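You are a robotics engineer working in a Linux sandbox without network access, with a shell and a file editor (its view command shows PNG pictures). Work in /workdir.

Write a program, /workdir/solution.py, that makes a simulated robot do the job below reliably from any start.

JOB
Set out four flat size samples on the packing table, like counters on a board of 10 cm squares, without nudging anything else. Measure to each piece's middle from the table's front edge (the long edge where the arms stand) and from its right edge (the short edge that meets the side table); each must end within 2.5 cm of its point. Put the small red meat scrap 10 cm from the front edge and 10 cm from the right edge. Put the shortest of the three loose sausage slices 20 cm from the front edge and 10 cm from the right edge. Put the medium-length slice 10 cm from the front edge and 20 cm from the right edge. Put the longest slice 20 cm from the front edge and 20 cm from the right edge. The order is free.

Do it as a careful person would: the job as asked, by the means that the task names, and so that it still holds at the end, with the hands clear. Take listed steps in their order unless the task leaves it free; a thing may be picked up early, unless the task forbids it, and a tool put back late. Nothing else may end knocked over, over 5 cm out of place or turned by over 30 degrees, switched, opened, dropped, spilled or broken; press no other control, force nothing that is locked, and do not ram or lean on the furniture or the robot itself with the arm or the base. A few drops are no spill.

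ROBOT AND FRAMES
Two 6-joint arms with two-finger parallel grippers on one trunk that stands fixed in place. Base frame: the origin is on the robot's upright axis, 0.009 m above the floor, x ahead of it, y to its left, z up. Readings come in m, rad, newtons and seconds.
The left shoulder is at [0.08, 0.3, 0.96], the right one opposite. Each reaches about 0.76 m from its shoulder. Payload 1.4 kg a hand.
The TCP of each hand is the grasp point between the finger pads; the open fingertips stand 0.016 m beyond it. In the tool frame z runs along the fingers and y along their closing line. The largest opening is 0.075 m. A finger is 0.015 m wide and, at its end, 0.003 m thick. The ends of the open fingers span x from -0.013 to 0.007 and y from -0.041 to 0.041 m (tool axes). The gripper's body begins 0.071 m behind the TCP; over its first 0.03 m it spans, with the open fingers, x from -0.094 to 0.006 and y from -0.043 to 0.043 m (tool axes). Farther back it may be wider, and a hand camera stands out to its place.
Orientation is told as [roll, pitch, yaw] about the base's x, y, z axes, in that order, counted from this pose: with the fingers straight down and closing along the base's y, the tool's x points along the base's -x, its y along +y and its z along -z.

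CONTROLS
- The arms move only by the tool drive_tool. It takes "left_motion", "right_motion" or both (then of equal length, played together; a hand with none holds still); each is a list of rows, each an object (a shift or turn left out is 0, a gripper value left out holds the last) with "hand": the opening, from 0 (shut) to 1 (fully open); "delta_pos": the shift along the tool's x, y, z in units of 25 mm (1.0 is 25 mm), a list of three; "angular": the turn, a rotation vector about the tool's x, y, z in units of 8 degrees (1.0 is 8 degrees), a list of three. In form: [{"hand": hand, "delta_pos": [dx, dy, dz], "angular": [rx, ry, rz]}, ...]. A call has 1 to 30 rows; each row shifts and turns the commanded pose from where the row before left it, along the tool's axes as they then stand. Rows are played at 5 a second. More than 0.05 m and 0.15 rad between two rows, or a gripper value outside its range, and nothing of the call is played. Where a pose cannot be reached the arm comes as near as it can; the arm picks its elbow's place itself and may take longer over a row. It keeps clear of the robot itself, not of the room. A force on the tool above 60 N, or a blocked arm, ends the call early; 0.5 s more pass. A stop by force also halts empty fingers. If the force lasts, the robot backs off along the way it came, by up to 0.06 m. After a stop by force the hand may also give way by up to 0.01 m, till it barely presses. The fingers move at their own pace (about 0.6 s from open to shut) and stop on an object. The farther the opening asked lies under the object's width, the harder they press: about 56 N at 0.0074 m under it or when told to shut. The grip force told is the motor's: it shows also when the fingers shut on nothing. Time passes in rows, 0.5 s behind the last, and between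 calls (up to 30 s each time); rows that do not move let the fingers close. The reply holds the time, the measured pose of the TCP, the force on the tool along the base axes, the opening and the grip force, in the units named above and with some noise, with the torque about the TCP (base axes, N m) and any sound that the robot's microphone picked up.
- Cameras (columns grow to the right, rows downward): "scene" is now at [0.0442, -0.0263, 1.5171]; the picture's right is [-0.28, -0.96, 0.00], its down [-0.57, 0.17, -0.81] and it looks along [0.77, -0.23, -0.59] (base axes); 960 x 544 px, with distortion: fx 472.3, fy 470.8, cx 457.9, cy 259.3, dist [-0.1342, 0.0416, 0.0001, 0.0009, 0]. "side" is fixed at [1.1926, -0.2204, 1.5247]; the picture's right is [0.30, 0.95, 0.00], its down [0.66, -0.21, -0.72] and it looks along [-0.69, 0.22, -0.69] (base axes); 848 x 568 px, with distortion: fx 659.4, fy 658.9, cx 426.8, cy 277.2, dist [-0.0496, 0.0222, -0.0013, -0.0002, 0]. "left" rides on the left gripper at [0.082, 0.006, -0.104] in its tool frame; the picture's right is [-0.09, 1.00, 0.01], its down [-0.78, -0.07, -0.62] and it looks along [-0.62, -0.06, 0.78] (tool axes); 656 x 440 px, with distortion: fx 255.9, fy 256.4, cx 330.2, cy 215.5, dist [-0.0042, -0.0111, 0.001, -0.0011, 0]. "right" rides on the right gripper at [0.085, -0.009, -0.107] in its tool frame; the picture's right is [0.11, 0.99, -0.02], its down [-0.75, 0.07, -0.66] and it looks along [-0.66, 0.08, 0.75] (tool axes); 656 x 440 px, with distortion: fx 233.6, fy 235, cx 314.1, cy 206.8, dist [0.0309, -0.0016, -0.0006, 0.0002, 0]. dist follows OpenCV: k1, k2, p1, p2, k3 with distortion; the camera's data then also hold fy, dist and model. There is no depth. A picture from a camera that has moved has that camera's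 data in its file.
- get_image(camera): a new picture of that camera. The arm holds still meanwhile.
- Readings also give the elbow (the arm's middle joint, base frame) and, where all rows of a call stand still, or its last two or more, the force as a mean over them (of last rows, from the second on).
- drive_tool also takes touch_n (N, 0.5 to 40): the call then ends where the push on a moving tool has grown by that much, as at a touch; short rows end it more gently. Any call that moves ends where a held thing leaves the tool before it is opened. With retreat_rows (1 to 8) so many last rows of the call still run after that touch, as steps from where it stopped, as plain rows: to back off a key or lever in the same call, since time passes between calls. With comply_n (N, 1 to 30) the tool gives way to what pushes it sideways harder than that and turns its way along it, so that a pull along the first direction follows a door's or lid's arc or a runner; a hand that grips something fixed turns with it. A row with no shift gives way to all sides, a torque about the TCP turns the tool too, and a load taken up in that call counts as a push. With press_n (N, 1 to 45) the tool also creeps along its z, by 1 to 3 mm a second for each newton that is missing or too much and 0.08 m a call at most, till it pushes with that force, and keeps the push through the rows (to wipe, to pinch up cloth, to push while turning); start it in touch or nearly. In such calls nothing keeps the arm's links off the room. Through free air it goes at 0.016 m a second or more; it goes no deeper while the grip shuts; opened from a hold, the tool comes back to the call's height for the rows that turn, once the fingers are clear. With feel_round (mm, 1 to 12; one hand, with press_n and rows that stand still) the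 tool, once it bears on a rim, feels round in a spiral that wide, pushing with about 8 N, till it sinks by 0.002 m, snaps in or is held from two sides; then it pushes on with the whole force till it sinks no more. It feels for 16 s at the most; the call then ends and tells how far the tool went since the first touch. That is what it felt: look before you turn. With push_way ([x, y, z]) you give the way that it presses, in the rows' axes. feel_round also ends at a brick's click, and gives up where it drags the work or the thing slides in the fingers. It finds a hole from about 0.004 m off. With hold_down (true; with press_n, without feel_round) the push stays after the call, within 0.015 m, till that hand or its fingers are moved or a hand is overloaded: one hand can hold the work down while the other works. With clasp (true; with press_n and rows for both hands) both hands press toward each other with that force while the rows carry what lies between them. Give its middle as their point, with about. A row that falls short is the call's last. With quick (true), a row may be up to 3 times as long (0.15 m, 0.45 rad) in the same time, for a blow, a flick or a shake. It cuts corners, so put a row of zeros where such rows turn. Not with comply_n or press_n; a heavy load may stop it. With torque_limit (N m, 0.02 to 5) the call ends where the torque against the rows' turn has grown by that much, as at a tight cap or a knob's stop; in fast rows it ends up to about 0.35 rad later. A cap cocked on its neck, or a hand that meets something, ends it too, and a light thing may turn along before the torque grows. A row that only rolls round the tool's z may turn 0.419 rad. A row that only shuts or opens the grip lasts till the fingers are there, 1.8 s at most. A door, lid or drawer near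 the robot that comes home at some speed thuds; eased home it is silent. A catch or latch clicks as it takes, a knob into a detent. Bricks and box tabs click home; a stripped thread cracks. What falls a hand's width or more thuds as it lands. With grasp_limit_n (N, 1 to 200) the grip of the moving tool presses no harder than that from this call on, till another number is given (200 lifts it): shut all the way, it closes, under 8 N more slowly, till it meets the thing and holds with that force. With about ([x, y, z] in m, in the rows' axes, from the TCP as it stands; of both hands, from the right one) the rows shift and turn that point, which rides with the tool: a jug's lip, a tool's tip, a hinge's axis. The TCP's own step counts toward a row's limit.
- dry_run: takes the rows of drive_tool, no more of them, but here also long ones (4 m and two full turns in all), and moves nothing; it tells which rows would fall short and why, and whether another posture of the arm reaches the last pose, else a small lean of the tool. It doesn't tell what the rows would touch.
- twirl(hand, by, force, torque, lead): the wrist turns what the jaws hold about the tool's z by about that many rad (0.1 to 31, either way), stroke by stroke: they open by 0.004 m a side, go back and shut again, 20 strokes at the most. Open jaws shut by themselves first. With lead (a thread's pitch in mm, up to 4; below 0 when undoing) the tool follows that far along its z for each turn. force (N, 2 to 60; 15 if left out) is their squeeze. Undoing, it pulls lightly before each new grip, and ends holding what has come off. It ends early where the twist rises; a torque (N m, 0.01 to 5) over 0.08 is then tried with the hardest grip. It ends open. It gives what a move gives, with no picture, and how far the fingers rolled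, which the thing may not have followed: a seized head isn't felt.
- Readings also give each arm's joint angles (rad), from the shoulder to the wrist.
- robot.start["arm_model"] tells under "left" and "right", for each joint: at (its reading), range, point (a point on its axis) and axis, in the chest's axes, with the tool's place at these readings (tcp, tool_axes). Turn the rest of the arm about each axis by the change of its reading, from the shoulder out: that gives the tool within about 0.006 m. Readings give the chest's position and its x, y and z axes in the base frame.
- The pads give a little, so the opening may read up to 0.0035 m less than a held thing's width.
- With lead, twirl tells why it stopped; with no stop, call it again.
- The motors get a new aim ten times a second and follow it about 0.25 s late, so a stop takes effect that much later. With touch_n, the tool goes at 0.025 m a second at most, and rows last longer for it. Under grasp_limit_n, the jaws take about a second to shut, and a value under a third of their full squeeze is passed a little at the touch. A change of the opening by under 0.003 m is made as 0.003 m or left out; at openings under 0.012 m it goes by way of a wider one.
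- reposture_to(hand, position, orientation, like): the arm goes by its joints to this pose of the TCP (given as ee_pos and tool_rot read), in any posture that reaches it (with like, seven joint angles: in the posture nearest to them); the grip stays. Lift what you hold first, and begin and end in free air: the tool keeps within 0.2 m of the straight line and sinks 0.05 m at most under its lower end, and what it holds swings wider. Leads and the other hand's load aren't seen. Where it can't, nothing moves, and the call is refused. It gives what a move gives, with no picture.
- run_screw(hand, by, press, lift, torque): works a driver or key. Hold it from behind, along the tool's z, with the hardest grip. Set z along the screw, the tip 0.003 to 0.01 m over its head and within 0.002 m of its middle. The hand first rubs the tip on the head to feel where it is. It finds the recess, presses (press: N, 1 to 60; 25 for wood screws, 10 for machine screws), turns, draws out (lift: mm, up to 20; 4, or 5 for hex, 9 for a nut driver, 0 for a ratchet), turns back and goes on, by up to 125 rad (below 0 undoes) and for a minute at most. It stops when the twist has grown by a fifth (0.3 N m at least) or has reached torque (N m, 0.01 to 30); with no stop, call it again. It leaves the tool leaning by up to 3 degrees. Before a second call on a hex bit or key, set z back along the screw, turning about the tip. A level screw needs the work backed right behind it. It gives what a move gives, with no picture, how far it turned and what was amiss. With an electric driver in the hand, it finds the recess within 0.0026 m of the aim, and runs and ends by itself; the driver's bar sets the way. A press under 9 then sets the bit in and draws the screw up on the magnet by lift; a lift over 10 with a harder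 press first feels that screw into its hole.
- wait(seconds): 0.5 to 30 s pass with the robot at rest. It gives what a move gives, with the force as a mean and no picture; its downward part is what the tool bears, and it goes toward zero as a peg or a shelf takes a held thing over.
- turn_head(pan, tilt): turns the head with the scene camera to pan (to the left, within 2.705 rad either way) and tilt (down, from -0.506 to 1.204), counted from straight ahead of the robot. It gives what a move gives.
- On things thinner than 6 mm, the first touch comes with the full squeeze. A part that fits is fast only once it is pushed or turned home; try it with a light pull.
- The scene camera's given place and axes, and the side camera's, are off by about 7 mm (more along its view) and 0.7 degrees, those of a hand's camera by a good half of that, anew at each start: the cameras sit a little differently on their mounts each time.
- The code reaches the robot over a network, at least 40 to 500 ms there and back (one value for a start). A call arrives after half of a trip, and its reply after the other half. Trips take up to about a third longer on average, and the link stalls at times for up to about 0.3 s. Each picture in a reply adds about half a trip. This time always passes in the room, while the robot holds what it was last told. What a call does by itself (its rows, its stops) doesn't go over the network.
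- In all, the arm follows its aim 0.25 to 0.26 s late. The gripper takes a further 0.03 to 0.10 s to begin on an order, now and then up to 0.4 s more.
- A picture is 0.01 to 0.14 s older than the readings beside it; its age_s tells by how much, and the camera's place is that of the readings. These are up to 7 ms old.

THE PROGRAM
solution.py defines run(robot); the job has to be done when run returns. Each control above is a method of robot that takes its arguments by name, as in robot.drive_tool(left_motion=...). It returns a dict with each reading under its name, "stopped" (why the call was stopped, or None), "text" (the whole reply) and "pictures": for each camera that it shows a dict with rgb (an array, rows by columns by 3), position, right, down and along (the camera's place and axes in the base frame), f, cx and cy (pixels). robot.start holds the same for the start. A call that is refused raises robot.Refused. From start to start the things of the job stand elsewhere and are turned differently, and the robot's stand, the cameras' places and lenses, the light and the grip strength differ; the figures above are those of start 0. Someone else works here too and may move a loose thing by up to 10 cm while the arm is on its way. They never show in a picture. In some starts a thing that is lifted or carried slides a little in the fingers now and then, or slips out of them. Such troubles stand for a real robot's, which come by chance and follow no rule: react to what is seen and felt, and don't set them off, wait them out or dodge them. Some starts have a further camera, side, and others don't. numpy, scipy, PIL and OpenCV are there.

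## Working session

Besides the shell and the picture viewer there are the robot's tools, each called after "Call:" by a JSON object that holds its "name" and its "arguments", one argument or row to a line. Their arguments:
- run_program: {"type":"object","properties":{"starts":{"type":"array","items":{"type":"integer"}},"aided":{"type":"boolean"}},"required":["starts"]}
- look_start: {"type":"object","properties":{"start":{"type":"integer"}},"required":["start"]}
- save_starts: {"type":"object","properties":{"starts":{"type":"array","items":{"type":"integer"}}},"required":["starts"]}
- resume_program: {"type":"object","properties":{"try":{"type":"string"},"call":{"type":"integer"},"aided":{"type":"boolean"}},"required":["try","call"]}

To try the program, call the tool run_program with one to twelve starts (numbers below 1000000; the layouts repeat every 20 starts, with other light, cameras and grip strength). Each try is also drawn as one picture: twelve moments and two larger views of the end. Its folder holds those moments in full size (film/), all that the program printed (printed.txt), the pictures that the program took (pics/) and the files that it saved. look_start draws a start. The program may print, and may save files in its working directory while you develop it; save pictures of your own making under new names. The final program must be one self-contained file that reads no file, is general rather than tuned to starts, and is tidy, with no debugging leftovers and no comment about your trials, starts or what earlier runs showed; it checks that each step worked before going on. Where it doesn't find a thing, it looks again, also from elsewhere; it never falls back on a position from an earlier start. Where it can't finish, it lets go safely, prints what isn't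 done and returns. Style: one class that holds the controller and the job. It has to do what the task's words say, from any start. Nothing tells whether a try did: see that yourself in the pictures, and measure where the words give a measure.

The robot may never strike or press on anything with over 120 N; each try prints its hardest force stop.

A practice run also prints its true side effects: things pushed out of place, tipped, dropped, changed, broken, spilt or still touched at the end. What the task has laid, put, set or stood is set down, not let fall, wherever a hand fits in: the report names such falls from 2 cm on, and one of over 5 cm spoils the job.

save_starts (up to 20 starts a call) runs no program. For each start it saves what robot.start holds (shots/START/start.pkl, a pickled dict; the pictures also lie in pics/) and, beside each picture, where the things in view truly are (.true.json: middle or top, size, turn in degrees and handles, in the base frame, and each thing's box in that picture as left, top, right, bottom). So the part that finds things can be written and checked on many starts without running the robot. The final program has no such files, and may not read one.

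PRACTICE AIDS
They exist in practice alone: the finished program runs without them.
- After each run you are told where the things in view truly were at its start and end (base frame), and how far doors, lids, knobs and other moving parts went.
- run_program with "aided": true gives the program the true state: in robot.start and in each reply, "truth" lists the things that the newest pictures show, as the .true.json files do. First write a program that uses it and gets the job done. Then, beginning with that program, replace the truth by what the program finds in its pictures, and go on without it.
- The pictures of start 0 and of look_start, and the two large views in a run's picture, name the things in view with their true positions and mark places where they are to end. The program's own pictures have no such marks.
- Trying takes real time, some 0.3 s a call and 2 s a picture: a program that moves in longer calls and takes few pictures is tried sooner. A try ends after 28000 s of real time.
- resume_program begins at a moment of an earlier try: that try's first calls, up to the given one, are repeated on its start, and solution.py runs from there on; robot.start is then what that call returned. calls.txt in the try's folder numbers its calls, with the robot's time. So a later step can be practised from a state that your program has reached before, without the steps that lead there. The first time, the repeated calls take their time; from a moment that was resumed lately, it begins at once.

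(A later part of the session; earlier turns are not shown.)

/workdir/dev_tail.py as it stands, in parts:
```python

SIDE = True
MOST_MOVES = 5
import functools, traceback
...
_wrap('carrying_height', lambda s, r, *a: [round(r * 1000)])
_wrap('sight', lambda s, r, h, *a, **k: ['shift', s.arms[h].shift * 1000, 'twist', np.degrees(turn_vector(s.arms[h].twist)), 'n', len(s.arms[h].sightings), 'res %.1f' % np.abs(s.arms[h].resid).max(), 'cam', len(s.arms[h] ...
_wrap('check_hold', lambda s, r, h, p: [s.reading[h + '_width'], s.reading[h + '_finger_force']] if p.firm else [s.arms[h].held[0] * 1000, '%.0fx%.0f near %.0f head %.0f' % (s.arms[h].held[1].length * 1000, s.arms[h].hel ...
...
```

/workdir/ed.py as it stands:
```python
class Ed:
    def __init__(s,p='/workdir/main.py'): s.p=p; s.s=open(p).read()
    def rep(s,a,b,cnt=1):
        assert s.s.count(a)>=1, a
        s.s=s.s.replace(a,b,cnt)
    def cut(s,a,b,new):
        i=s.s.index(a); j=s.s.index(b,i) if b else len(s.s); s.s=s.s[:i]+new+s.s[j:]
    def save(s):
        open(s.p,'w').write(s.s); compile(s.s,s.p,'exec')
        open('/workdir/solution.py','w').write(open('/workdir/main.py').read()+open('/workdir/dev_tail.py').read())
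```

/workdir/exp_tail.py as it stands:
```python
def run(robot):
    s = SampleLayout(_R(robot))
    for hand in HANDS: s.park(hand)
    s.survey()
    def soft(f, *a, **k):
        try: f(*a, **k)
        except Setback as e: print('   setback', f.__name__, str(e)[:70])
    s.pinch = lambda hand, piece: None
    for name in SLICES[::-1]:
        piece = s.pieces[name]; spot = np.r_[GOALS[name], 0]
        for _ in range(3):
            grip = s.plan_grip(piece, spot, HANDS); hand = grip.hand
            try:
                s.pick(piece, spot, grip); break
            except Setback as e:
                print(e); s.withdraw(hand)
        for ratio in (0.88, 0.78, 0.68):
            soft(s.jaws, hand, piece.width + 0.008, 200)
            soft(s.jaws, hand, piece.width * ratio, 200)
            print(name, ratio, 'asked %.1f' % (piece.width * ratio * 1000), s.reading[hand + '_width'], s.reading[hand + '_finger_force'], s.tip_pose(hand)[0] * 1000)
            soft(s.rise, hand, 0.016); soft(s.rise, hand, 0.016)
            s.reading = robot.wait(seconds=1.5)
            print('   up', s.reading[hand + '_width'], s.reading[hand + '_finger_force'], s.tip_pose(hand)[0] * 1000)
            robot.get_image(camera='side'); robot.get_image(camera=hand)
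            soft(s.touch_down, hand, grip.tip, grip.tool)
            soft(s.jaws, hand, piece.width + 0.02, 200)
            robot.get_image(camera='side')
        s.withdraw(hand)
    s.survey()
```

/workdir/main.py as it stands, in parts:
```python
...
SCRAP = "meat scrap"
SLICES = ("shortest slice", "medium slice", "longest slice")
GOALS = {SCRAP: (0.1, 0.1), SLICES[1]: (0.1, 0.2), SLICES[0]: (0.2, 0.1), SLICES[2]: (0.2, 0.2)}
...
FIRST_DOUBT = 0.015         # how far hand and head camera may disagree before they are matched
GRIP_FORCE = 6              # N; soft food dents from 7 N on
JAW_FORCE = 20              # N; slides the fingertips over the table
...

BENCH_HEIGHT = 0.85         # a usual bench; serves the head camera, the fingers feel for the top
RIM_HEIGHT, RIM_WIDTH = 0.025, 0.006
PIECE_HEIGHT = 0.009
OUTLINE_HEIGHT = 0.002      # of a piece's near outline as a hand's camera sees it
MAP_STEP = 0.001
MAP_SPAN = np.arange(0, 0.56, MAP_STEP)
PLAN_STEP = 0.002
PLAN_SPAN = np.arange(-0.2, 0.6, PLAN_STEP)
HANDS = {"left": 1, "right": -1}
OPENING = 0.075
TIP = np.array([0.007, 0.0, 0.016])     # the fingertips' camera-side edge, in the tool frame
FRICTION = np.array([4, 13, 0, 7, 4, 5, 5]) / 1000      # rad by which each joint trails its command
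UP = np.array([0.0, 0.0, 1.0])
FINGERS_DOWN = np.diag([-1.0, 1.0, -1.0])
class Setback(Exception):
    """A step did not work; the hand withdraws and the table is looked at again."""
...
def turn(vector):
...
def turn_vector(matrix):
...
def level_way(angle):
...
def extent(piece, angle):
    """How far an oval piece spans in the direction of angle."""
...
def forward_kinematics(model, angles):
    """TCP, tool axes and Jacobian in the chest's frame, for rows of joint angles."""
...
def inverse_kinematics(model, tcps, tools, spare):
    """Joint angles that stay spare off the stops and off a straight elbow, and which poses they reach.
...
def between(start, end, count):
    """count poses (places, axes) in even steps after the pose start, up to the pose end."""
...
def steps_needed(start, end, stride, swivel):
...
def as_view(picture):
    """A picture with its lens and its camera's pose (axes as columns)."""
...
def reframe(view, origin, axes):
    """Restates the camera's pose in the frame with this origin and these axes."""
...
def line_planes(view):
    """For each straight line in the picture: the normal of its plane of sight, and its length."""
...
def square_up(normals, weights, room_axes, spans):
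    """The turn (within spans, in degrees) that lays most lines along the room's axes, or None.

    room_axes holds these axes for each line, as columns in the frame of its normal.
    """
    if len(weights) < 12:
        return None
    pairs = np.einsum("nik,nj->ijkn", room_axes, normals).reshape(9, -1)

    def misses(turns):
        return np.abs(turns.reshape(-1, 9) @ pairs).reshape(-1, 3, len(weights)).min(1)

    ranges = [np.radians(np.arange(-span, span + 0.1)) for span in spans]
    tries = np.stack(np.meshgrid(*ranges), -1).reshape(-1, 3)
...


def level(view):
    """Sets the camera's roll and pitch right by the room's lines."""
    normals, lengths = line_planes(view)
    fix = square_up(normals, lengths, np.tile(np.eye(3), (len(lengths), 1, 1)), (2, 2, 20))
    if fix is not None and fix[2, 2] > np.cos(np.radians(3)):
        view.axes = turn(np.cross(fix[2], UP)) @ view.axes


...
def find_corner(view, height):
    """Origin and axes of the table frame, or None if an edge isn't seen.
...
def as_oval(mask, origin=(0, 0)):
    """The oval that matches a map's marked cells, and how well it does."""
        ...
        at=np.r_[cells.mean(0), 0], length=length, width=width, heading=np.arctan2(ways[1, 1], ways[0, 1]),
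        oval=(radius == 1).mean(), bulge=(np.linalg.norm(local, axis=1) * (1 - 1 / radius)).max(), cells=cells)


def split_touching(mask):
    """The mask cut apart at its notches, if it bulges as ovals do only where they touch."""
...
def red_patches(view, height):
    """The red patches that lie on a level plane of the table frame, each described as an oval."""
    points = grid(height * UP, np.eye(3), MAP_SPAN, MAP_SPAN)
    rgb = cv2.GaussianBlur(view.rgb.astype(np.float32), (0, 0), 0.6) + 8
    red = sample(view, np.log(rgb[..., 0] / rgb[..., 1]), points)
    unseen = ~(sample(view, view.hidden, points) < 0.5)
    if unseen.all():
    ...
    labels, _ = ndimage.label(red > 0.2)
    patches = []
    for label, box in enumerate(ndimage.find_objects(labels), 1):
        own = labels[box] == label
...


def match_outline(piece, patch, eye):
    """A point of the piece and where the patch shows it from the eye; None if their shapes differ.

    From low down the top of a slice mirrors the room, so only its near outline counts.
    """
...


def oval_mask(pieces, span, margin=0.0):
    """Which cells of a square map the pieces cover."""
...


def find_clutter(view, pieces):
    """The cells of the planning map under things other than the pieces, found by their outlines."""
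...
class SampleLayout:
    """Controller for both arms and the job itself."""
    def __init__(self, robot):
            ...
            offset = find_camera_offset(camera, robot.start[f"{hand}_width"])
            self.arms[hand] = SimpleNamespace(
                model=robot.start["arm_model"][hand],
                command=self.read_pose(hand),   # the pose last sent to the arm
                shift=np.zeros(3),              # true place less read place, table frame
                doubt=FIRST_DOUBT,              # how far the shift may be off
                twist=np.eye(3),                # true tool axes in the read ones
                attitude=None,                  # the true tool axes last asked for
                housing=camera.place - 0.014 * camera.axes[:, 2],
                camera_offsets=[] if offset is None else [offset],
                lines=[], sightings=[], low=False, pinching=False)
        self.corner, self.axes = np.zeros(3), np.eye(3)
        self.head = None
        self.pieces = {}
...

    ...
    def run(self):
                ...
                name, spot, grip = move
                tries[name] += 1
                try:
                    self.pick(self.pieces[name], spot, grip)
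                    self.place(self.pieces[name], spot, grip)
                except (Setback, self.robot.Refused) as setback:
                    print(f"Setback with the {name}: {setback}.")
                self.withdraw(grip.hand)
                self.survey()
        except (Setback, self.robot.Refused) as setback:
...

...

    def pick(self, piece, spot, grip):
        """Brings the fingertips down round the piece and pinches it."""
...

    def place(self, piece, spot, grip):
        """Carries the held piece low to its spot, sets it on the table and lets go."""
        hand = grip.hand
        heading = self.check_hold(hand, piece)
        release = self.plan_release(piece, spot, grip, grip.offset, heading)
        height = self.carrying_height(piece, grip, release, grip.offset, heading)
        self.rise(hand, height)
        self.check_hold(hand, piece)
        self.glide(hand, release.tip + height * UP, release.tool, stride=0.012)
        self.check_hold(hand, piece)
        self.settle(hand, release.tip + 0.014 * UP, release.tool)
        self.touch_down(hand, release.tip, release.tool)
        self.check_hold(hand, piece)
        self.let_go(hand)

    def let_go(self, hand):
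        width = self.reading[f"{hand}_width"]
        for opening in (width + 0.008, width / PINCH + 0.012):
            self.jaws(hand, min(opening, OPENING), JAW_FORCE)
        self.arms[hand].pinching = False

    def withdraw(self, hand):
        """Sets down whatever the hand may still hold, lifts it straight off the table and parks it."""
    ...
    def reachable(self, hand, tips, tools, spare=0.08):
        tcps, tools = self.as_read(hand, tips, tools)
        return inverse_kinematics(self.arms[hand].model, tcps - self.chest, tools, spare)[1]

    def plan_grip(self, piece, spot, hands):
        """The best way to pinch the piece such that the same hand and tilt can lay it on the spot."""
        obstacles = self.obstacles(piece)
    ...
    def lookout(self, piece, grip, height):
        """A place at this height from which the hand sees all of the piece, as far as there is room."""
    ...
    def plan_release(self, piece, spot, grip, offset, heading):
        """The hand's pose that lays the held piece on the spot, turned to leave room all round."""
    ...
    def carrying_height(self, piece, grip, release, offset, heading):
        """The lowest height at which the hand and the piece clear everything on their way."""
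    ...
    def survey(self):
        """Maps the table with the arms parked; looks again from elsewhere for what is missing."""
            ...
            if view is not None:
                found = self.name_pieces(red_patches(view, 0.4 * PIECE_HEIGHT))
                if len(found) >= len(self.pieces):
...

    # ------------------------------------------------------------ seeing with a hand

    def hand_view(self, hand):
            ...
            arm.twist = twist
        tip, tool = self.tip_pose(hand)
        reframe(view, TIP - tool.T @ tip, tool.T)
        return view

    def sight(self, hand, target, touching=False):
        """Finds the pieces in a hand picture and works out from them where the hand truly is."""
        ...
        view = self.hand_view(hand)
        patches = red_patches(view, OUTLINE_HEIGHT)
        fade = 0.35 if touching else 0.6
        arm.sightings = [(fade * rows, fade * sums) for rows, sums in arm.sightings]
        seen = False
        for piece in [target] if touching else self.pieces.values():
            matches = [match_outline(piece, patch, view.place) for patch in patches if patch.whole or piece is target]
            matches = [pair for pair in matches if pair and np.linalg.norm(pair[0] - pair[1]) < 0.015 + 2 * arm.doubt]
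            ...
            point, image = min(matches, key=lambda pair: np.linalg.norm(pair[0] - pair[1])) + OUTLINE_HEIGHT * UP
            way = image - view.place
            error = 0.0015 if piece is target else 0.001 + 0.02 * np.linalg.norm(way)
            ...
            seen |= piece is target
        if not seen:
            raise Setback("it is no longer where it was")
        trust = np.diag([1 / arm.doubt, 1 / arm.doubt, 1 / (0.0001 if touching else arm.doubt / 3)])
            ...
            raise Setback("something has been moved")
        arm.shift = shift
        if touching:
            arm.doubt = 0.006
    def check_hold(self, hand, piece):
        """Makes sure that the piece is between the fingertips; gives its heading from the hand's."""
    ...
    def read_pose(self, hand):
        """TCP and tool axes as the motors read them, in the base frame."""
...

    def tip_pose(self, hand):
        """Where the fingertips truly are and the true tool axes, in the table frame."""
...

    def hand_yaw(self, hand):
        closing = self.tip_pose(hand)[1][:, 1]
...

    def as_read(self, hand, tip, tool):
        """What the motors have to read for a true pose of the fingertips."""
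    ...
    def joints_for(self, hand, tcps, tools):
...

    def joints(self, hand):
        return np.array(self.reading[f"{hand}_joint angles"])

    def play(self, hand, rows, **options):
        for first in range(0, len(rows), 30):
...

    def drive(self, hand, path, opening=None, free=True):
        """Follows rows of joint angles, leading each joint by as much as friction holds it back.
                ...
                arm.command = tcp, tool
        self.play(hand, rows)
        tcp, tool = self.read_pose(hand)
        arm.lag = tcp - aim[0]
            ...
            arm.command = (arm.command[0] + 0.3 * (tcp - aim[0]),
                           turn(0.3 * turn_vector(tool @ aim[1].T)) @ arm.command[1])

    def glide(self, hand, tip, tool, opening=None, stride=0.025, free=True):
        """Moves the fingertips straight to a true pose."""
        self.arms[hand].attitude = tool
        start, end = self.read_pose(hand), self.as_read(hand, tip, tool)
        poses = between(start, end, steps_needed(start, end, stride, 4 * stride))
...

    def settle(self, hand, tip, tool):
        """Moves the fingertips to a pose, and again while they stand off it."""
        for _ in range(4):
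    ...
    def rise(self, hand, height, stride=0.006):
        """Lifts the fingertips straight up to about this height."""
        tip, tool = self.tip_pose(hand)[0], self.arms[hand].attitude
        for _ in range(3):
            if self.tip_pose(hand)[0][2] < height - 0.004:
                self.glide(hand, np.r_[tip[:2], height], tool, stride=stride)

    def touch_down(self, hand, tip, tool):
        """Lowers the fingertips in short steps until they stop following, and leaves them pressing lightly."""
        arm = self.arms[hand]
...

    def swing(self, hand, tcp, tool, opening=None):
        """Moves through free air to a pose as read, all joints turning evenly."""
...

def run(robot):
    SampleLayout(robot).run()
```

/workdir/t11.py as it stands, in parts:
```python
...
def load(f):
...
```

View /tmp/m.png

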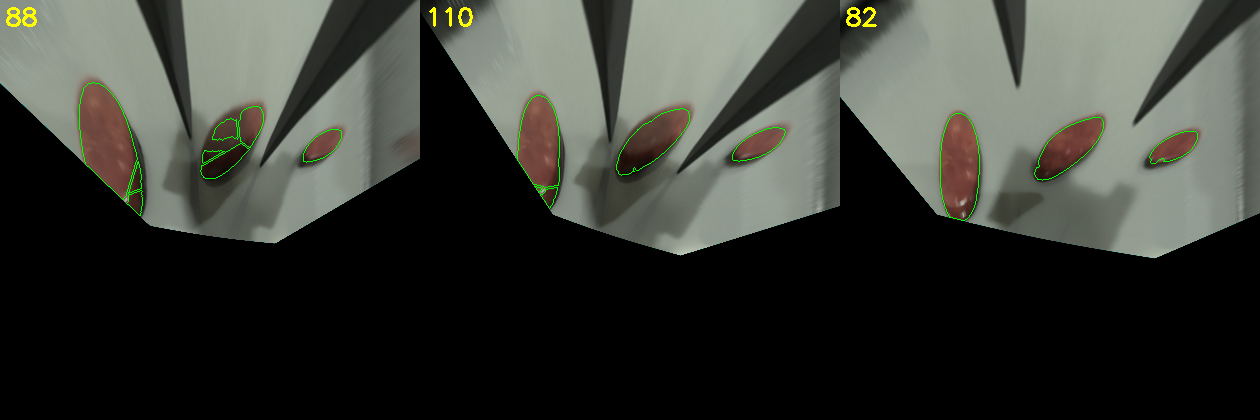

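```bash
cd /workdir && cp main.py main_v2.py && cat > e1.py <<'E'
from ed import Ed
e=Ed()
e.cut('GRIP_FORCE = 6','\nBENCH_HEIGHT','''GRIP_FORCE = 3.5            # N; enough for a firm piece
PINCHES = (0.78, 0.74, 0.7, 0.65)       # share of its width left to a soft slice; more at each try
''')
e.rep('''UP = np.array([0.0, 0.0, 1.0])''','''PLAY = np.radians([0.3, 0.6, 0, 0.9, 2, 2, 2])          # how far each joint may truly be off its reading
UP = np.array([0.0, 0.0, 1.0])''')
e.cut('    patches = []\n    for label, box','\n\ndef match_outline','''
    def describe(box, mask):
        patch = as_oval(mask, MAP_SPAN[[box[0].start, box[1].start]])
        patch.redness = np.percentile(red[box][mask], 90)
        patch.cut = unseen[box][mask]
        patch.whole = not patch.cut.any()
        return patch

    patches = []
    for label, box in enumerate(ndimage.find_objects(labels), 1):
        own = labels[box] == label
        peak = np.percentile(red[box][own], 90)
        body = ndimage.binary_fill_holes(own & (red[box] > min(0.55 * peak, 0.33)))
        if own.sum() >= 25 and body.sum() >= 20 and peak >= 0.28:
            patches.append(describe(box, body))
            patches[-1].parts = [describe(box, part) for part in split_touching(body)]
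    return patches
''')
e.rep('''each described as an oval."""
    points''','''each described as an oval.

    Its parts are what a patch would be if it were several pieces that touch.
    """
    points''')
e.rep('''oval=(radius == 1).mean(), bulge''','''area=len(cells) * MAP_STEP ** 2, cells=cells, oval=(radius == 1).mean(),
        bulge''')
e.rep('''(1 - 1 / radius)).max(), cells=cells)''','''(1 - 1 / radius)).max())''')

e.cut('''            self.arms[hand] = SimpleNamespace(''','        self.corner, self.axes = np.zeros(3)','''            self.arms[hand] = SimpleNamespace(
                model=robot.start["arm_model"][hand],
                command=self.read_pose(hand),   # the pose last sent to the arm
                bend=np.zeros(7),               # true joint angles less read ones
                bend_doubt=np.diag(PLAY ** 2),  # their covariance
                shift=np.zeros(3),              # true place less reckoned place, table frame
                doubt=FIRST_DOUBT,              # how far the shift may be off
                attitude=None,                  # the true tool axes last asked for
                housing=camera.place - 0.014 * camera.axes[:, 2],
                camera_offsets=[] if offset is None else [offset],
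                sightings=[], low=False, pinching=False)
''')
e.rep('''                tries[name] += 1
                try:
                    self.pick(self.pieces[name], spot, grip)
''','''                try:
                    self.straddle(self.pieces[name], spot, grip)
                    self.pinch(grip.hand, self.pieces[name], tries[name])
''')
e.rep('''                self.withdraw(grip.hand)
                self.survey()''','''                tries[name] += 1
                self.withdraw(grip.hand)
                self.survey()''')
e.cut('    def pick(self','    def place(self','''    def straddle(self, piece, spot, grip):
        """Sets the open fingertips on the table on either side of the piece's middle."""
        hand = grip.hand
        arm = self.arms[hand]
        arm.sightings = []
        self.reach_out(hand, self.lookout(piece, grip, 0.075), grip.tool, max(grip.opening, 0.05))
        self.sight(hand, piece)
        better = self.plan_grip(piece, spot, [hand])
        if better is None:
            raise Setback("it is out of reach")
        vars(grip).update(vars(better))
        arm.low = True
        self.glide(hand, self.lookout(piece, grip, 0.04), grip.tool, grip.opening)
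        self.sight(hand, piece)
        for _ in range(4):
            self.settle(hand, grip.tip + 0.02 * UP, grip.tool)
            self.touch_down(hand, grip.tip, grip.tool)
            self.sight(hand, piece, touching=True)
            off = (self.tip_pose(hand)[0] - grip.tip) @ turn(grip.yaw * UP)
            if abs(off[0]) < 0.002 + 0.08 * piece.length and abs(off[1]) < grip.margin - 0.002:
                self.glide(hand, grip.tip - 0.006 * UP, grip.tool, free=False)
                return
            self.rise(hand, 0.018)
        raise Setback("the fingers did not come down round it")

    def pinch(self, hand, piece, tries):
        """Closes the jaws a little into a soft piece, or by millimetres until they hold a firm one."""
        self.arms[hand].pinching = True
        if not piece.firm:
            self.jaws(hand, piece.width + 0.012, piece.width, PINCHES[min(tries, len(PINCHES) - 1)] * piece.width)
            return
        span = extent(piece, self.hand_yaw(hand) + np.pi / 2)
        for opening in np.arange(1.2 * span + 0.001, 0.003, -0.001):
            self.jaws(hand, opening + 0.004, opening)
            if self.reading[f"{hand}_finger_force"] > GRIP_FORCE:
                return
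        raise Setback("the fingers closed on nothing")

''')
e.rep('''        heading = self.check_hold(hand, piece)
        release = self.plan_release(piece, spot, grip, grip.offset, heading)
        height = self.carrying_height(piece, grip, release, grip.offset, heading)
        self.rise(hand, height)
        self.check_hold(hand, piece)
''','''        offset = (piece.at - self.tip_pose(hand)[0]) @ turn(grip.yaw * UP) * [1, 0, 0]
        self.rise(hand, 0.014)
        heading = self.check_hold(hand, piece)
        release = self.plan_release(piece, spot, grip, offset, heading)
        height = self.carrying_height(piece, grip, release, offset, heading)
        self.rise(hand, height)
''')
e.rep('''        self.touch_down(hand, release.tip, release.tool)
        self.check_hold(hand, piece)
''','''        self.touch_down(hand, release.tip, release.tool)
''')
e.cut('        for opening in (width + 0.008','        self.arms[hand].pinching = False','''        self.jaws(hand, width + 0.005, 1.4 * width + 0.01)
''')
e.cut('''        tcps, tools = self.as_read(hand, tips, tools)''','\n    def plan_grip','''        return self.joints_for(hand, tips, tools, spare)[1]
''')
e.cut('''                found = self.name_pieces(red''','    # ------------------------------------------------------------ seeing with a hand','''                found, clutter = self.find_pieces(view)
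                if len(found) >= len(self.pieces):
                    self.pieces, self.clutter = found, clutter
            if len(self.pieces) == len(GOALS):
                return

    def find_pieces(self, view):
        """The loose pieces by name, and the map of all else. Patches are cut up only while a piece is missing."""
        patches = sorted(red_patches(view, 0.4 * PIECE_HEIGHT), key=lambda patch: -patch.bulge)
        covered = ndimage.binary_erosion(find_clutter(view, patches), iterations=3)
        patches = [p for p in patches if not covered[tuple(((p.at[:2] - PLAN_SPAN[0]) / PLAN_STEP).astype(int))]]
        found = max((self.name_pieces([part for patch in patches[:count] for part in patch.parts] + patches[count:])
                     for count in range(len(patches) + 1)), key=len)
        if not self.sizes and all(name in found for name in SLICES):
            self.sizes = {name: found[name].area for name in SLICES}
        for name, piece in found.items():
            piece.firm = name == SCRAP
        return found, find_clutter(view, found.values())

    def name_pieces(self, patches):
        """Names the slices by their lengths at first sight, and by their sizes from then on."""
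        patches = sorted((p for p in patches if p.whole), key=lambda p: -p.redness)
        slices = [p for p in patches if 0.035 < p.length < 0.14 and 0.014 < p.width < 0.055 and p.oval > 0.88][:3]
        slices = sorted((p for p in slices if p.redness > 0.65 * slices[0].redness), key=lambda p: p.length)
        found = dict(zip(SLICES, slices)) if len(slices) == 3 and not self.sizes else {}
        for patch in slices if self.sizes else ():
            unlike, name = min((abs(np.log(patch.area / size)), name) for name, size in self.sizes.items())
            if unlike < 0.25:
                found[name] = patch
        scraps = [p for p in patches if p.length < 0.03 and p.width > 0.004]
        return {**found, SCRAP: scraps[0]} if scraps else found

''')
e.cut('''        normals, lengths = line_planes(view)
        arm.lines =''','''        tip, tool = self.tip_pose(hand)
        reframe''','''        normals, lengths = line_planes(view)
        twist = square_up(normals, lengths, self.tip_pose(hand)[1].T, (9, 9, 9))
        if twist is not None:
            self.learn_bend(hand, self.axes @ self.tip_pose(hand)[1] @ turn_vector(twist))
''')
e.rep('''    def sight(self''','''    def learn_bend(self, hand, twist):
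        """A Kalman step: shares out among the joints by how much the hand is seen turned (base axes)."""
        arm = self.arms[hand]
        effect = forward_kinematics(arm.model, self.joints(hand)[None] + arm.bend)[2][0, 3:]
        doubt = arm.bend_doubt + np.diag((0.15 * PLAY) ** 2)
        spread = effect @ doubt @ effect.T + np.diag(np.radians([0.4, 0.4, 1.5]) ** 2)
        gain = doubt @ effect.T @ np.linalg.inv(spread) / max(1, twist @ np.linalg.solve(spread, twist) / 16)
        arm.bend, arm.bend_doubt = arm.bend + gain @ twist, doubt - gain @ effect @ doubt

    def sight(self''')
e.rep('''    room_axes holds these axes for each line, as columns in the frame of its normal.
''','''    room_axes holds these axes as columns, in the frame of the normals.
''')
e.rep('np.einsum("nik,nj->ijkn"','np.einsum("ik,nj->ijkn"')
e.rep('np.tile(np.eye(3), (len(lengths), 1, 1)), (2, 2, 20)','np.eye(3), (2, 2, 20)')
e.rep('''        patches = red_patches(view, OUTLINE_HEIGHT)
        fade''','''        patches = red_patches(view, OUTLINE_HEIGHT)
        parts = [part for patch in patches for part in patch.parts]
        fade''')
e.cut('''            matches = [match_outline''','''            way = image''','''            choice = patches + parts if piece.firm else patches
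            match = self.recognise(arm, piece, piece is target, choice, view) or self.recognise(
                arm, piece, piece is target, parts, view)
            if match is None:
                continue
            point, image = match + OUTLINE_HEIGHT * UP
''')
e.cut('''            choice = patches''','''            if match is None''','''            match = recognise(piece, [p for p in patches if p.whole or piece is target], view.place,
                              0.015 + 2 * arm.doubt)
''')
e.rep('''        parts = [part for patch in patches for part in patch.parts]
        fade''','''        fade''')
e.rep('''def oval_mask(''','''def recognise(piece, patches, eye, radius):
    """The nearest match of the piece within the radius, among the patches or else their parts; or None."""
    for choice in (patches, [part for patch in patches for part in patch.parts]):
        matches = filter(None, (match_outline(piece, patch, eye) for patch in choice))
        match = min(matches, key=lambda pair: np.linalg.norm(pair[0] - pair[1]), default=None)
        if match and np.linalg.norm(match[0] - match[1]) < radius:
            return match
    return None


def oval_mask(''')
e.cut('''        if not seen:
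            raise''','''        arm.shift = shift
''','''        trust = np.diag([1 / arm.doubt, 1 / arm.doubt, 1 / (0.0001 if touching else arm.doubt / 2)])
        rows, sums = map(np.concatenate, zip(*arm.sightings, (trust, trust @ arm.shift)))
        shift = np.linalg.lstsq(rows, sums, rcond=None)[0]
        arm.resid = rows @ shift - sums
        if not seen or np.abs(rows @ shift - sums).max() > 4:
            arm.shift, arm.doubt = arm.shift * [0.5, 0.5, 1], FIRST_DOUBT
            raise Setback("the pieces do not lie as they were mapped")
''')
e.cut('''    def tip_pose(self''','''    def hand_yaw''','''    def true_arm(self, hand):
        """The arm's model with its bend allowed for, and the base frame's place of that model's origin."""
        arm = self.arms[hand]
        at = np.array(arm.model["at"])
        read, bent = forward_kinematics(arm.model, np.array([at, at + arm.bend]))[0]
        return {**arm.model, "at": at - arm.bend}, self.chest + read - bent

    def tip_pose(self, hand):
        """Where the fingertips truly are and the true tool axes, in the table frame."""
        arm = self.arms[hand]
        model, root = self.true_arm(hand)
        angles = self.joints(hand)[None]
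        (tcp,), (tool,), _ = forward_kinematics(model, angles)
        rounding = self.read_pose(hand)[0] - self.chest - forward_kinematics(arm.model, angles)[0][0]
        return self.axes.T @ (root + tcp + rounding + tool @ TIP - self.corner) + arm.shift, self.axes.T @ tool

''')
e.cut('''    def as_read(self''','''    def joints(self''','''    def joints_for(self, hand, tips, tools, spare=0.02):
        """What the joints have to read for true poses of the fingertips, and which of them are in reach."""
        model, root = self.true_arm(hand)
        tcps = self.corner + (tips - tools @ TIP - self.arms[hand].shift) @ self.axes.T
        return inverse_kinematics(model, tcps - root, self.axes @ tools, spare)

''')
e.cut('''    def play(self''','''    def drive(self''','''    def play(self, hand, rows):
        """Plays rows. False if the robot broke off because its hold loosened; any other stop is a setback."""
        for first in range(0, len(rows), 30):
            self.reading = self.robot.drive_tool(**{f"{hand}_motion": rows[first:first + 30]})
            stop = self.reading["stopped"] or "out of reach" in self.reading["text"] and "the arm fell short"
            if stop:
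                self.arms[hand].command = self.read_pose(hand)
                if "left the tool" in stop:
                    return False
                raise Setback(stop)
        return True

    def jaws(self, hand, *openings):
        rows = [{"hand": float(min(opening / OPENING, 1))} for opening in openings]
        if not self.play(hand, rows):
            self.play(hand, rows[-1:])

''')
e.rep('''        self.play(hand, rows)
        tcp, tool = self.read_pose(hand)''','''        if not self.play(hand, rows):
            return False
        tcp, tool = self.read_pose(hand)''')
e.rep('''@ arm.command[1])

''','''@ arm.command[1])
        return True

''')
e.cut('''        start, end = self.read_pose(hand), self.as_read''','''
    def settle''','''        for _ in range(3):
            start, end = self.tip_pose(hand), (tip, tool)
            poses = between(start, end, steps_needed(start, end, stride, 4 * stride))
            if self.drive(hand, self.joints_for(hand, *poses)[0], opening, free):
                return
''')
e.cut('''    def swing(self''','''\n\ndef run(robot)''','''    def swing(self, hand, end, opening=None):
        """Moves through free air to these joint angles, all joints turning evenly."""
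        start = self.joints(hand)
        poses = zip(*forward_kinematics(self.arms[hand].model, np.array([start, end]))[:2])
        count = max(steps_needed(*poses, 0.03, 0.1), int(np.abs(end - start).max() / 0.15))
        self.drive(hand, np.linspace(start, end, count + 1)[1:], opening)

    def folded(self, hand, bearing):
        """Joint angles with the arm drawn in and the hand high, facing the given way."""
        model = self.arms[hand].model
        tcp = (self.chest + model["point"][0]) * [1, 1, 0] + 0.26 * level_way(bearing) + (BENCH_HEIGHT + 0.17) * UP
        return inverse_kinematics(model, tcp[None] - self.chest, attitude(bearing, np.radians(15))[None], 0.02)[0][0]

    def bearing(self, hand, place):
        way = place - self.chest - self.arms[hand].model["point"][0]
        return np.arctan2(way[1], way[0])

    def reach_out(self, hand, tip, tool, opening):
        """From the parked pose: turns toward the place first, then stretches out to it."""
        self.swing(hand, self.folded(hand, self.bearing(hand, self.corner + self.axes @ tip)), opening)
        self.swing(hand, self.joints_for(hand, tip[None], tool[None])[0][0])

    def park(self, hand):
        """Draws the lifted arm in and turns it aside, out of the head's view."""
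        self.swing(hand, self.folded(hand, self.bearing(hand, self.read_pose(hand)[0])))
        self.swing(hand, self.folded(hand, HANDS[hand] * np.radians(55)))
''')
e.save()
d=open('dev_tail.py').read()
d=d.replace("'twist', np.degrees(turn_vector(s.arms[h].twist))","'bend', np.degrees(s.arms[h].bend[3:])").replace('SIDE = True\nMOST_MOVES = 5','SIDE = False\nMOST_MOVES = 9')
open('dev_tail.py','w').write(d); e.save()
E
python3 e1.py && cat t2.py | head -40; python3 -m pyflakes main.py 2>&1 | head
```

```text
import json, pickle, numpy as np, cv2
from main import *
np.set_printoptions(precision=1,suppress=True,linewidth=200)
def pose(r,hand):
    return np.array(r[hand+'_ee_pos']), Rotation.from_euler("xyz", r[f"{hand}_tool_rot"]).as_matrix() @ FINGERS_DOWN
A=[]
for i in range(40):
    st=pickle.load(open(f'shots/{i}/start.pkl','rb'))
    o=[]
    for h in ('left','right'):
        v0=as_view(st['pictures'][h]); reframe(v0,*pose(st,h))
        f=find_camera_offset(v0,0.075)
        o+= [v0.place*1000, round(v0.lens[0,0]), None if f is None else f*1000]
        if f is not None: A.append(f*1000)
    print(i,*o)
A=np.array(A); print(len(A),A.mean(0),A.std(0))
python3.13: No module named pyflakes
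```

```bash
cd /workdir && cat > t12.py <<'E'
import sys, glob, json, cv2, numpy as np, pickle, time
import main as M, an2
np.set_printoptions(precision=0, suppress=True)
def go(v,s):
    M.level(v); fr=M.find_corner(v,M.BENCH_HEIGHT)
    if fr is None: return None
    M.reframe(v,*fr); f,c=M.SampleLayout.find_pieces(s,v)
    return ' '.join('%s%s %.0fx%.0f a%.0f'%(n[:3],p.at[:2]*1000,p.length*1000,p.width*1000,p.area*1e6) for n,p in f.items())
def new():
    s=M.SampleLayout.__new__(M.SampleLayout); s.sizes={}; return s
if len(sys.argv)==1:
  for i in range(40):
    r=go(M.as_view(pickle.load(open(f'shots/{i}/start.pkl','rb'))['pictures']['scene']),new())
    print(i, r and ''.join(w[:3]+' ' for w in r.split() if w[:3] in('sho','med','lon','mea')), end='| ')
for d in sys.argv[1:]:
    s=new()
    for f in sorted(glob.glob(d+'/pics/*_scene.png'))[2:]:
        j=json.load(open(f[:-4]+'.json')); j['rgb']=cv2.imread(f)[...,::-1]; print(f[-13:-10],go(M.as_view(j),s))
E
python3 t12.py; echo; python3 t12.py runs/013_start0 runs/014_start0
```

```text
0 None| 1 mea | 2 sho med lon mea | 3 sho med lon mea | 4 mea | 5 None| 6 mea | 7 None| 8 sho med lon mea | 9 sho med lon mea | 10 sho med lon mea | 11 None| 12 mea | 13 sho med lon mea | 14 sho med lon mea | 15 None| 16 sho med lon | 17 sho med lon mea | 18 sho med lon mea | 19 sho med lon mea | 20 | 21 None| 22 sho med lon mea | 23 sho med lon mea | 24 mea | 25 | 26 sho med lon mea | 27 None| 28 sho med lon mea | 29 | 30 sho med lon mea | 31 mea | 32 sho med lon mea | 33 sho med lon mea | 34 sho med lon mea | 35 None| 36 sho med lon | 37 sho med lon mea | 38 sho med lon mea | 39 sho med lon mea | 
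012 sho[276.  79.] 55x24 a1024 med[277. 188.] 85x33 a2213 lon[258. 298.] 105x39 a3182 mea[199. 194.] 13x10 a104
042 sho[275.  79.] 56x23 a1020 med[277. 188.] 85x33 a2218 lon[258. 298.] 105x39 a3169 mea[228. 178.] 15x8 a90
074 sho[275.  79.] 55x24 a1022 med[277. 188.] 85x33 a2216 lon[258. 298.] 104x39 a3167 mea[102. 103.] 13x7 a71
096 sho[275.  79.] 55x23 a1003 med[277. 188.] 84x33 a2204 lon[258. 298.] 104x39 a3158 mea[102. 103.] 13x7 a67
142 sho[276.  79.] 55x24 a1018 med[106. 188.] 89x30 a1976 lon[258. 298.] 105x39 a3173 mea[103. 103.] 14x7 a73
145 sho[275.  80.] 55x24 a1018 med[106. 188.] 89x30 a1998 lon[258. 298.] 105x39 a3181 mea[102. 104.] 13x7 a72
173 sho[277.  79.] 61x19 a906 med[106. 187.] 88x30 a1975 lon[258. 298.] 105x39 a3170 mea[102. 103.] 13x7 a66
012 sho[276.  79.] 55x24 a1017 med[277. 189.] 84x34 a2220 lon[258. 298.] 104x39 a3138 mea[198. 194.] 14x10 a106
183 sho[267.  83.] 58x21 a954 med[276. 182.] 91x30 a2164 lon[267. 296.] 111x36 a3065 mea[198. 195.] 14x9 a100
```

Call:
{"name": "run_program", "arguments": {
  "starts": [0]
}}

```text
start 0: the program ran to its end; ended at 304 s after 230 calls; force stops 0; side effects: none; picture: runs/015_start0/film.png
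truly, at the start (base frame, m): sausage scrap middle [0.599, -0.213, 0.844], turned 113.0 degrees; packing table top [0.822, 0.59, 0.841], turned -90.0 degrees; loose sausage slice middle [0.675, -0.329, 0.844]; loose sausage slice middle [0.677, -0.219, 0.845]; loose sausage slice middle [0.656, -0.109, 0.846]; slice of the part-filled pouch middle [0.497, -0.069, 0.853]; slice of the part-filled pouch middle [0.504, -0.061, 0.846]; slice of the part-filled pouch middle [0.523, -0.054, 0.853]; part-filled pouch middle [0.516, -0.026, 0.853]; slice of the part-filled pouch middle [0.525, -0.035, 0.846]; slice of the part-filled pouch middle [0.542, -0.032, 0.853]; slice of the part-filled pouch middle [0.548, -0.012, 0.846]; slice of the part-filled pouch middle [0.56, -0.009, 0.853]; top pouch of the fan middle [0.596, 0.494, 0.844]; lower pouch of the fan middle [0.599, 0.491, 0.842]; lower pouch of the fan middle [0.612, 0.476, 0.843]
truly, at the end (base frame, m): sausage scrap middle [0.508, -0.306, 0.844], turned 125.0 degrees; packing table top [0.822, 0.59, 0.841], turned -90.0 degrees; loose sausage slice middle [0.61, -0.314, 0.845]; loose sausage slice middle [0.501, -0.207, 0.846]; loose sausage slice middle [0.606, -0.204, 0.846]; top pouch of the fan middle [0.596, 0.494, 0.844]; lower pouch of the fan middle [0.599, 0.491, 0.842]; lower pouch of the fan middle [0.61, 0.484, 0.843]; lower pouch of the fan middle [0.612, 0.476, 0.843]; lower pouch of the fan middle [0.613, 0.475, 0.842]
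truly, parts that move: kitchen scale tare button slides from 0 (shut) to 2 (open) mm: -0 at the start, -0 to -0 on the way, -0 at the end
Setback with the medium slice: it is not between the fingers.
The meat scrap lies 0.8 cm from its point.
The medium slice lies 0.1 cm from its point.
The shortest slice lies 1.2 cm from its point.
The longest slice lies 0.8 cm from its point.
```

```bash
cd /workdir; cp main.py main_v3.py; cat > dbg.sh <<'E'
#!/bin/bash
# condensed debug
grep -v -e ' glide ' -e carrying $1/debug.txt | awk '/ jaws /{j=$0; n++; next} {if(j!=""){print j " x" n; j=""; n=0}; print}' | sed -E 's/ +/ /g; s/\[ /[/g; s/ \]/]/g; s/ lag \[[^]]*\] (w.* x[0-9]+)$/ \1/; s/ oval.*//; s/ slice//; s/ cam [0-9]+//' | awk '/^ (sho|med|lon|mea)/{printf "%s;", $0; p=1; next} {if(p)printf "\n"; p=0; print}' | cut -c1-200
E
./dbg.sh runs/015_start0
```

```text
 13.6 #10 survey corner [402.6 -402.7 850.] 
 shortest [275.7 78.9] 55x24 h114; medium [277. 188.4] 85x34 h127; longest [258.1 297.9] 105x39 h175; meat scrap [198.3 194.3] 14x10 h121;
 13.6 #10 plan_grip right cost 0.6 yaw -40 tilt 30 open 37 tip [196.4 195.8 0.] to [100. 100.]
 21.8 #14 sight shift [3.9 -7.2 4.1] bend [0.4 2. 0.4 -0.2] n 3 res 0.6 tip [154.7 226.6 76.]
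 21.8 #14 plan_grip right cost 0.4 yaw -45 tilt 27 open 36 tip [196.3 196.2 0.] to [100. 100.]
 24.9 #17 sight shift [1.8 -4.6 5.2] bend [0.4 2.2 0.5 -0.1] n 5 res 0.5 tip [170.9 221.1 39.5]
 30.1 #21 touch_down shift [1.8 -4.6 6.9] tip [196.4 197.7 0.] lag [-0. 1.5 6.4] w 35.9 f 0.1 tilt 27 roll 0.3
 31.2 #23 sight shift [0.3 -2.5 6.9] bend [0.5 2.3 0.5 -0.1] n 6 res 0.3 tip [194.9 199.7 -0.4]
 38.0 #29 touch_down shift [0.3 -2.5 8.1] tip [197.2 197.2 0.] lag [0.6 0.9 9.8] w 35.8 f 0.0 tilt 27 roll 0.4
 39.1 #31 sight shift [0.1 -1.2 8.1] bend [0.5 2.6 0.6 0.3] n 7 res 0.2 tip [197.1 198.2 -0.5]
 46.8 #37 jaws tip [195.9 196.2 0.3] w 8.9 f 25.1 tilt 27 roll 0.2 x5
 48.0 #38 check_hold 0.0097 0.1
 48.0 #38 plan_release [97.9 102.1 0.] yaw -45
 51.0 #39 check_hold 0.0097 0.1
 54.2 #42 touch_down shift [0.1 -1.2 9.9] tip [96.8 101.6 0.] lag [-1.1 -0.6 6.2] w 9.8 f 1.4 tilt 27 roll -0.0
 55.2 #43 jaws tip [101.3 105. 0.5] w 23.9 f 0.1 tilt 27 roll 1.0 x1
 62.9 #48 survey corner [401.5 -403.2 850.] 
 shortest [275.4 78.9] 55x23 h115; medium [276.5 188.3] 85x33 h127; longest [257.6 297.7] 104x39 h175; meat scrap [198.8 192.8] 14x9 h129;
 62.9 #48 plan_grip right cost 0.2 yaw -45 tilt 24 open 35 tip [196.6 195. 0.] to [100. 100.]
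 71.2 #52 sight shift [-4.5 -3. 8.8] bend [0.6 2.7 0.7 0.5] n 3 res 0.8 tip [151.3 235.1 74.2]
 71.2 #52 plan_grip right cost 0.3 yaw -40 tilt 24 open 35 tip [196.4 194.8 0.] to [100. 100.]
 74.1 #55 sight shift [-3. -1.3 8.7] bend [0.6 2.8 0.7 0.6] n 5 res 0.7 tip [172.2 216.3 39.4]
 78.4 #58 touch_down shift [-3. -1.3 8.2] tip [196.5 195.2 0.] lag [-0. 0.4 5.4] w 35.9 f 0.0 tilt 24 roll 0.0
 79.5 #60 sight shift [-3.1 -0.2 8.2] bend [0.5 2.7 0.6 0.7] n 6 res 0.4 tip [196.6 196.4 0.3]
 85.6 #65 jaws tip [197.3 196.2 -0.2] w 9.5 f 4.6 tilt 24 roll 0.3 x4
 86.8 #66 check_hold 0.0094 4.3
 86.8 #66 plan_release [97.4 102.1 0.] yaw -40
 89.8 #67 check_hold 0.0094 3.3
 93.0 #70 touch_down shift [-3.1 -0.2 10.2] tip [98.6 103.1 0.] lag [1.2 1. 6.1] w 9.4 f 4.9 tilt 24 roll -0.1
 94.3 #71 jaws tip [102.2 106.8 0.3] w 23.4 f 0.0 tilt 24 roll 1.1 x1
101.6 #76 survey corner [401.2 -403.4 850.] 
 shortest [275.1 78.8] 55x24 h115; medium [276.2 188.3] 85x33 h127; longest [257.5 297.6] 104x39 h175; meat scrap [108.6 100.6] 14x8 h126;
101.6 #76 plan_grip right cost 1.7 yaw -20 tilt 39 open 75 tip [275. 188.8 0.] to [100. 200.]
110.0 #80 sight shift [0.4 -2.8 11.3] bend [0.6 2.8 0.7 0.8] n 2 res 0.6 tip [220.5 206.6 75.4]
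110.0 #80 plan_grip right cost 1.3 yaw -25 tilt 39 open 75 tip [275. 188.9 0.] to [100. 200.]
112.6 #83 sight shift [0.4 -0.7 10.] bend [0.6 2.7 0.8 0.8] n 4 res 0.9 tip [245.8 205.1 38.4]
117.0 #86 touch_down shift [0.4 -0.7 5.7] tip [276.6 190.5 0.] lag [1.3 1.5 9.4] w 74.5 f 0.1 tilt 39 roll 0.2
118.0 #88 sight shift [-0.1 -0. 5.7] bend [0.5 2.6 0.6 0.6] n 5 res 0.6 tip [276. 191.4 0.4]
125.9 #90 jaws tip [277. 190.8 -0.2] w 24.0 f 0.4 tilt 39 roll 0.3 x1
128.7 #93 check_hold [-20.1 -0.5 -9.8] 47x23 near -40 head -19 False
128.7 #93 plan_release [99.7 200.2 0.] yaw -29
 !! check_hold Setback('it is not between the fingers')
139.1 #101 touch_down shift [-0.1 -0. 10.2] tip [98.9 200.3 0.] lag [0.2 -0.6 6.6] w 25.1 f 0.2 tilt 39 roll -0.1
140.1 #102 jaws tip [94.3 192.9 0.7] w 44.5 f 0.0 tilt 40 roll -2.3 x1
148.0 #107 survey corner [402.2 -404. 850.] 
 shortest [274.4 78.1] 55x24 h115; medium [108.2 191.] 89x29 h139; longest [256.9 297.2] 104x39 h175; meat scrap [107.9 100.4] 14x8 h128;
148.0 #107 plan_grip right cost 0.0 yaw -40 tilt 6 open 55 tip [104.1 194.4 0.] to [100. 200.]
156.3 #111 sight shift [2.2 0.1 10.2] bend [0.5 2.6 0.7 0.9] n 2 res 0.6 tip [61.5 234.5 74.1]
156.3 #111 plan_grip right cost 0.0 yaw -40 tilt 6 open 55 tip [104.1 194.4 0.] to [100. 200.]
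159.0 #114 sight shift [3.1 -0.1 10.] bend [0.5 2.7 0.8 1.] n 4 res 0.6 tip [77.8 214.7 40.4]
163.1 #117 touch_down shift [3.1 -0.1 9.7] tip [104.8 194.2 0.] lag [0.6 -0.1 5.3] w 55.9 f 0.1 tilt 6 roll -0.1
164.2 #119 sight shift [4.1 -0.6 9.7] bend [0.6 2.7 0.9 1.] n 5 res 0.2 tip [105.6 193.7 -0.]
167.0 #121 jaws tip [104.5 194.2 0.4] w 19.6 f 0.1 tilt 6 roll 0.1 x1
169.8 #124 check_hold [2.5 -0.5 -18.] 99x24 near -42 head 2 False
169.8 #124 plan_release [97.3 204. 0.] yaw -56
172.9 #127 check_hold [0.3 0.3 -13.6] 97x24 near -42 head 2 False
176.8 #130 touch_down shift [4.1 -0.6 11.] tip [96.5 203.5 0.] lag [-0.9 -0.6 6.7] w 20.2 f 1.1 tilt 6 roll -0.1
177.8 #131 jaws tip [103.9 207.8 1.] w 38.1 f 0.1 tilt 6 roll 1.9 x1
186.6 #136 survey corner [401.7 -403.2 850.] 
 shortest [275.4 78.8] 55x24 h115; medium [100.9 199.5] 91x29 h125; longest [257.7 297.7] 104x39 h175; meat scrap [108.7 100.7] 13x8 h127;
186.6 #136 plan_grip right cost 1.2 yaw -35 tilt 36 open 61 tip [274. 79.8 0.] to [200. 100.]
194.6 #140 sight shift [0. -2.5 10.2] bend [0.5 2.7 0.7 1.5] n 1 res 0.7 tip [221. 113. 72.8]
194.6 #140 plan_grip right cost 1.3 yaw -40 tilt 39 open 58 tip [274.4 79.6 0.] to [200. 100.]
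197.2 #143 sight shift [-0.8 -0.7 8.5] bend [0.6 3. 0.7 1.4] n 2 res 0.7 tip [251.2 102. 35.9]
201.2 #146 touch_down shift [-0.8 -0.7 7.6] tip [275.2 80.1 0.] lag [0.6 0.5 6.] w 57.1 f 0.0 tilt 39 roll 0.2
202.3 #148 sight shift [-2.3 0.1 7.6] bend [0.6 3.1 0.7 1.4] n 3 res 0.4 tip [273.8 81.4 -0.]
204.7 #150 jaws tip [278. 81.1 0.2] w 17.2 f 0.2 tilt 40 roll 0.4 x1
206.9 #153 check_hold [-10.9 1.3 -15.4] 29x20 near -23 head -32 False
206.9 #153 plan_release [200.4 99.7 0.] yaw -32
210.2 #156 check_hold [-11.7 -0.8 -16.] 34x15 near -23 head -26 False
214.5 #160 touch_down shift [-2.3 0.1 10.7] tip [201.9 100.1 0.] lag [1.2 0.5 8.] w 17.1 f 0.0 tilt 39 roll -0.0
216.0 #161 jaws tip [197.8 94.1 0.6] w 33.6 f 0.0 tilt 40 roll -1.5 x1
223.8 #166 survey corner [402.2 -403.8 850.] 
 shortest [209. 93.2] 58x21 h136; medium [100.3 199.3] 91x29 h125; longest [257. 297.1] 104x39 h175; meat scrap [107.9 100.4] 14x8 h128;
223.8 #166 plan_grip right cost 0.7 yaw 10 tilt 36 open 72 tip [255.4 296.8 0.] to [200. 200.]
232.4 #170 sight shift [2.7 -5.6 11.5] bend [0.6 2.9 0.7 1.6] n 1 res 1.0 tip [202.8 283.2 76.9]
232.4 #170 plan_grip right cost 0.6 yaw 5 tilt 36 open 68 tip [255.3 297. 0.] to [200. 200.]
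235.1 #173 sight shift [2.6 -6.3 11.4] bend [0.6 2.7 0.5 1.3] n 2 res 0.2 tip [222.8 295. 40.8]
240.7 #177 touch_down shift [2.6 -6.3 7.3] tip [253.2 298.4 0.] lag [-2.2 1.4 12.1] w 68.7 f 0.0 tilt 36 roll 0.1
241.7 #179 sight shift [0.7 -1.9 7.3] bend [0.6 2.9 0.7 1.3] n 3 res 1.0 tip [251.4 302.7 -0.2]
244.3 #181 jaws tip [258.5 297.6 1.] w 28.9 f 0.8 tilt 37 roll 0.3 x1
246.5 #184 check_hold [-20.7 1.2 -12.2] 50x37 near -45 head -19 False
246.5 #184 plan_release [201.5 200.1 0.] yaw 5
250.4 #187 check_hold [-20.6 1.6 -13.5] 46x36 near -40 head -39 False
256.5 #193 touch_down shift [0.7 -1.9 10.3] tip [205.4 201.7 0.] lag [3.4 1.4 8.2] w 28.9 f 0.8 tilt 37 roll 0.2
257.9 #194 jaws tip [205.4 201.2 -0.4] w 50.9 f 0.1 tilt 37 roll 0.2 x1
266.4 #199 survey corner [402.2 -403.5 850.] 
 shortest [209.3 93.] 58x21 h136; medium [100.4 199.1] 91x29 h125; longest [212.5 202.1] 109x37 h180; meat scrap [107.8 100.5] 14x8 h126;
266.4 #199 plan_grip right cost 0.1 yaw 0 tilt 21 open 63 tip [209.1 202.1 0.] to [200. 200.]
274.1 #203 sight shift [2.4 -3.6 10.4] bend [0.5 2.7 0.9 1.4] n 2 res 0.3 tip [152.9 200.1 76.8]
274.1 #203 plan_grip right cost 0.1 yaw 0 tilt 21 open 63 tip [209.1 202.1 0.] to [200. 200.]
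276.9 #206 sight shift [2. -2.2 10.1] bend [0.5 2.5 0.9 1.2] n 4 res 0.6 tip [177. 203.7 41.8]
282.2 #210 touch_down shift [2. -2.2 7.9] tip [206.2 203. 0.] lag [-2.9 1. 10.1] w 63.8 f 0.1 tilt 21 roll 0.0
283.2 #212 sight shift [-2.1 -0.5 7.9] bend [0.5 2.5 0.8 1.] n 5 res 0.8 tip [202.1 204.7 0.1]
285.8 #214 jaws tip [206.2 202.5 1.2] w 27.5 f 1.1 tilt 21 roll 0.1 x1
289.0 #218 check_hold [-3.2 -0.1 -16.4] 97x32 near -45 head -2 False
289.0 #218 plan_release [193.7 200. 0.] yaw 0
291.1 #221 check_hold [-2.9 -0. -13.2] 97x33 near -45 head -2 False
294.6 #224 touch_down shift [-2.1 -0.5 8.8] tip [194.4 200.5 0.] lag [0.5 0.4 7.3] w 27.4 f 0.8 tilt 22 roll 0.1
295.9 #225 jaws tip [194.5 208.7 0.8] w 48.1 f 0.1 tilt 22 roll 1.2 x1
304.1 #230 survey corner [400.3 -402.6 850.] 
 shortest [209.5 93.4] 57x21 h136; medium [100.7 199.2] 91x29 h125; longest [207.7 202.1] 110x37 h177; meat scrap [108.3 100.5] 14x8 h130;
```

```bash
cd /workdir && ls runs/015_start0/pics/*.png | xargs -n1 basename | sed 's/.png//; s/right/r/; s/scene/s/' | tr '\n' ' '; cat > pick.py <<'E'
# pick.py RUN cols t t t ... : montage of the pictures nearest to these robot times (hand pictures cropped round the tips)
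import sys, re, glob, cv2, numpy as np, os
d=sys.argv[1]; cols=int(sys.argv[2])
ts=[float(l.split()[1]) for l in open(d+'/calls.txt') if 'get_image' in l]
fs=sorted(glob.glob(d+'/pics/*.png'),key=lambda f:int(os.path.basename(f).split('_')[0])); fs=[f for f in fs if not os.path.basename(f).startswith('000')]
assert len(fs)==len(ts),(len(fs),len(ts))
ims=[]
for a in sys.argv[3:]:
    full=a.endswith('f'); t=float(a.rstrip('f')); f=fs[np.abs(np.array(ts)-t).argmin()]; im=cv2.imread(f)
    if im.shape[1]==656 and not full: im=im[40:260,156:484]
    if im.shape[1]==960 and not full: im=im[110:410,236:684]
    im=cv2.resize(im,(492,330),interpolation=cv2.INTER_AREA if im.shape[1]>492 else cv2.INTER_CUBIC)
    cv2.putText(im,a+' '+os.path.basename(f)[:-4],(5,20),0,0.6,(0,255,255),2); ims.append(im)
while len(ims)%cols: ims.append(np.zeros_like(ims[0]))
cv2.imwrite('/tmp/m.png',np.vstack([np.hstack(ims[i:i+cols]) for i in range(0,len(ims),cols)]))
E
python3 pick.py runs/015_start0 3 128.7 133.5 206.9 246.5 289 304
```

```text
000_left 000_r 000_s 000_side 009_s 012_s 017_r 020_r 027_r 037_r 058_s 063_r 066_r 072_r 092_s 097_r 100_r 106_r 112_r 117_r 128_s 133_r 136_r 141_r 147_r 150_r 161_s 165_r 169_r 174_r 179_r 183_r 194_s 198_r 201_r 208_r 213_r 217_r 230_s 234_r 237_r 244_r 250_r 253_r 263_s 
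```

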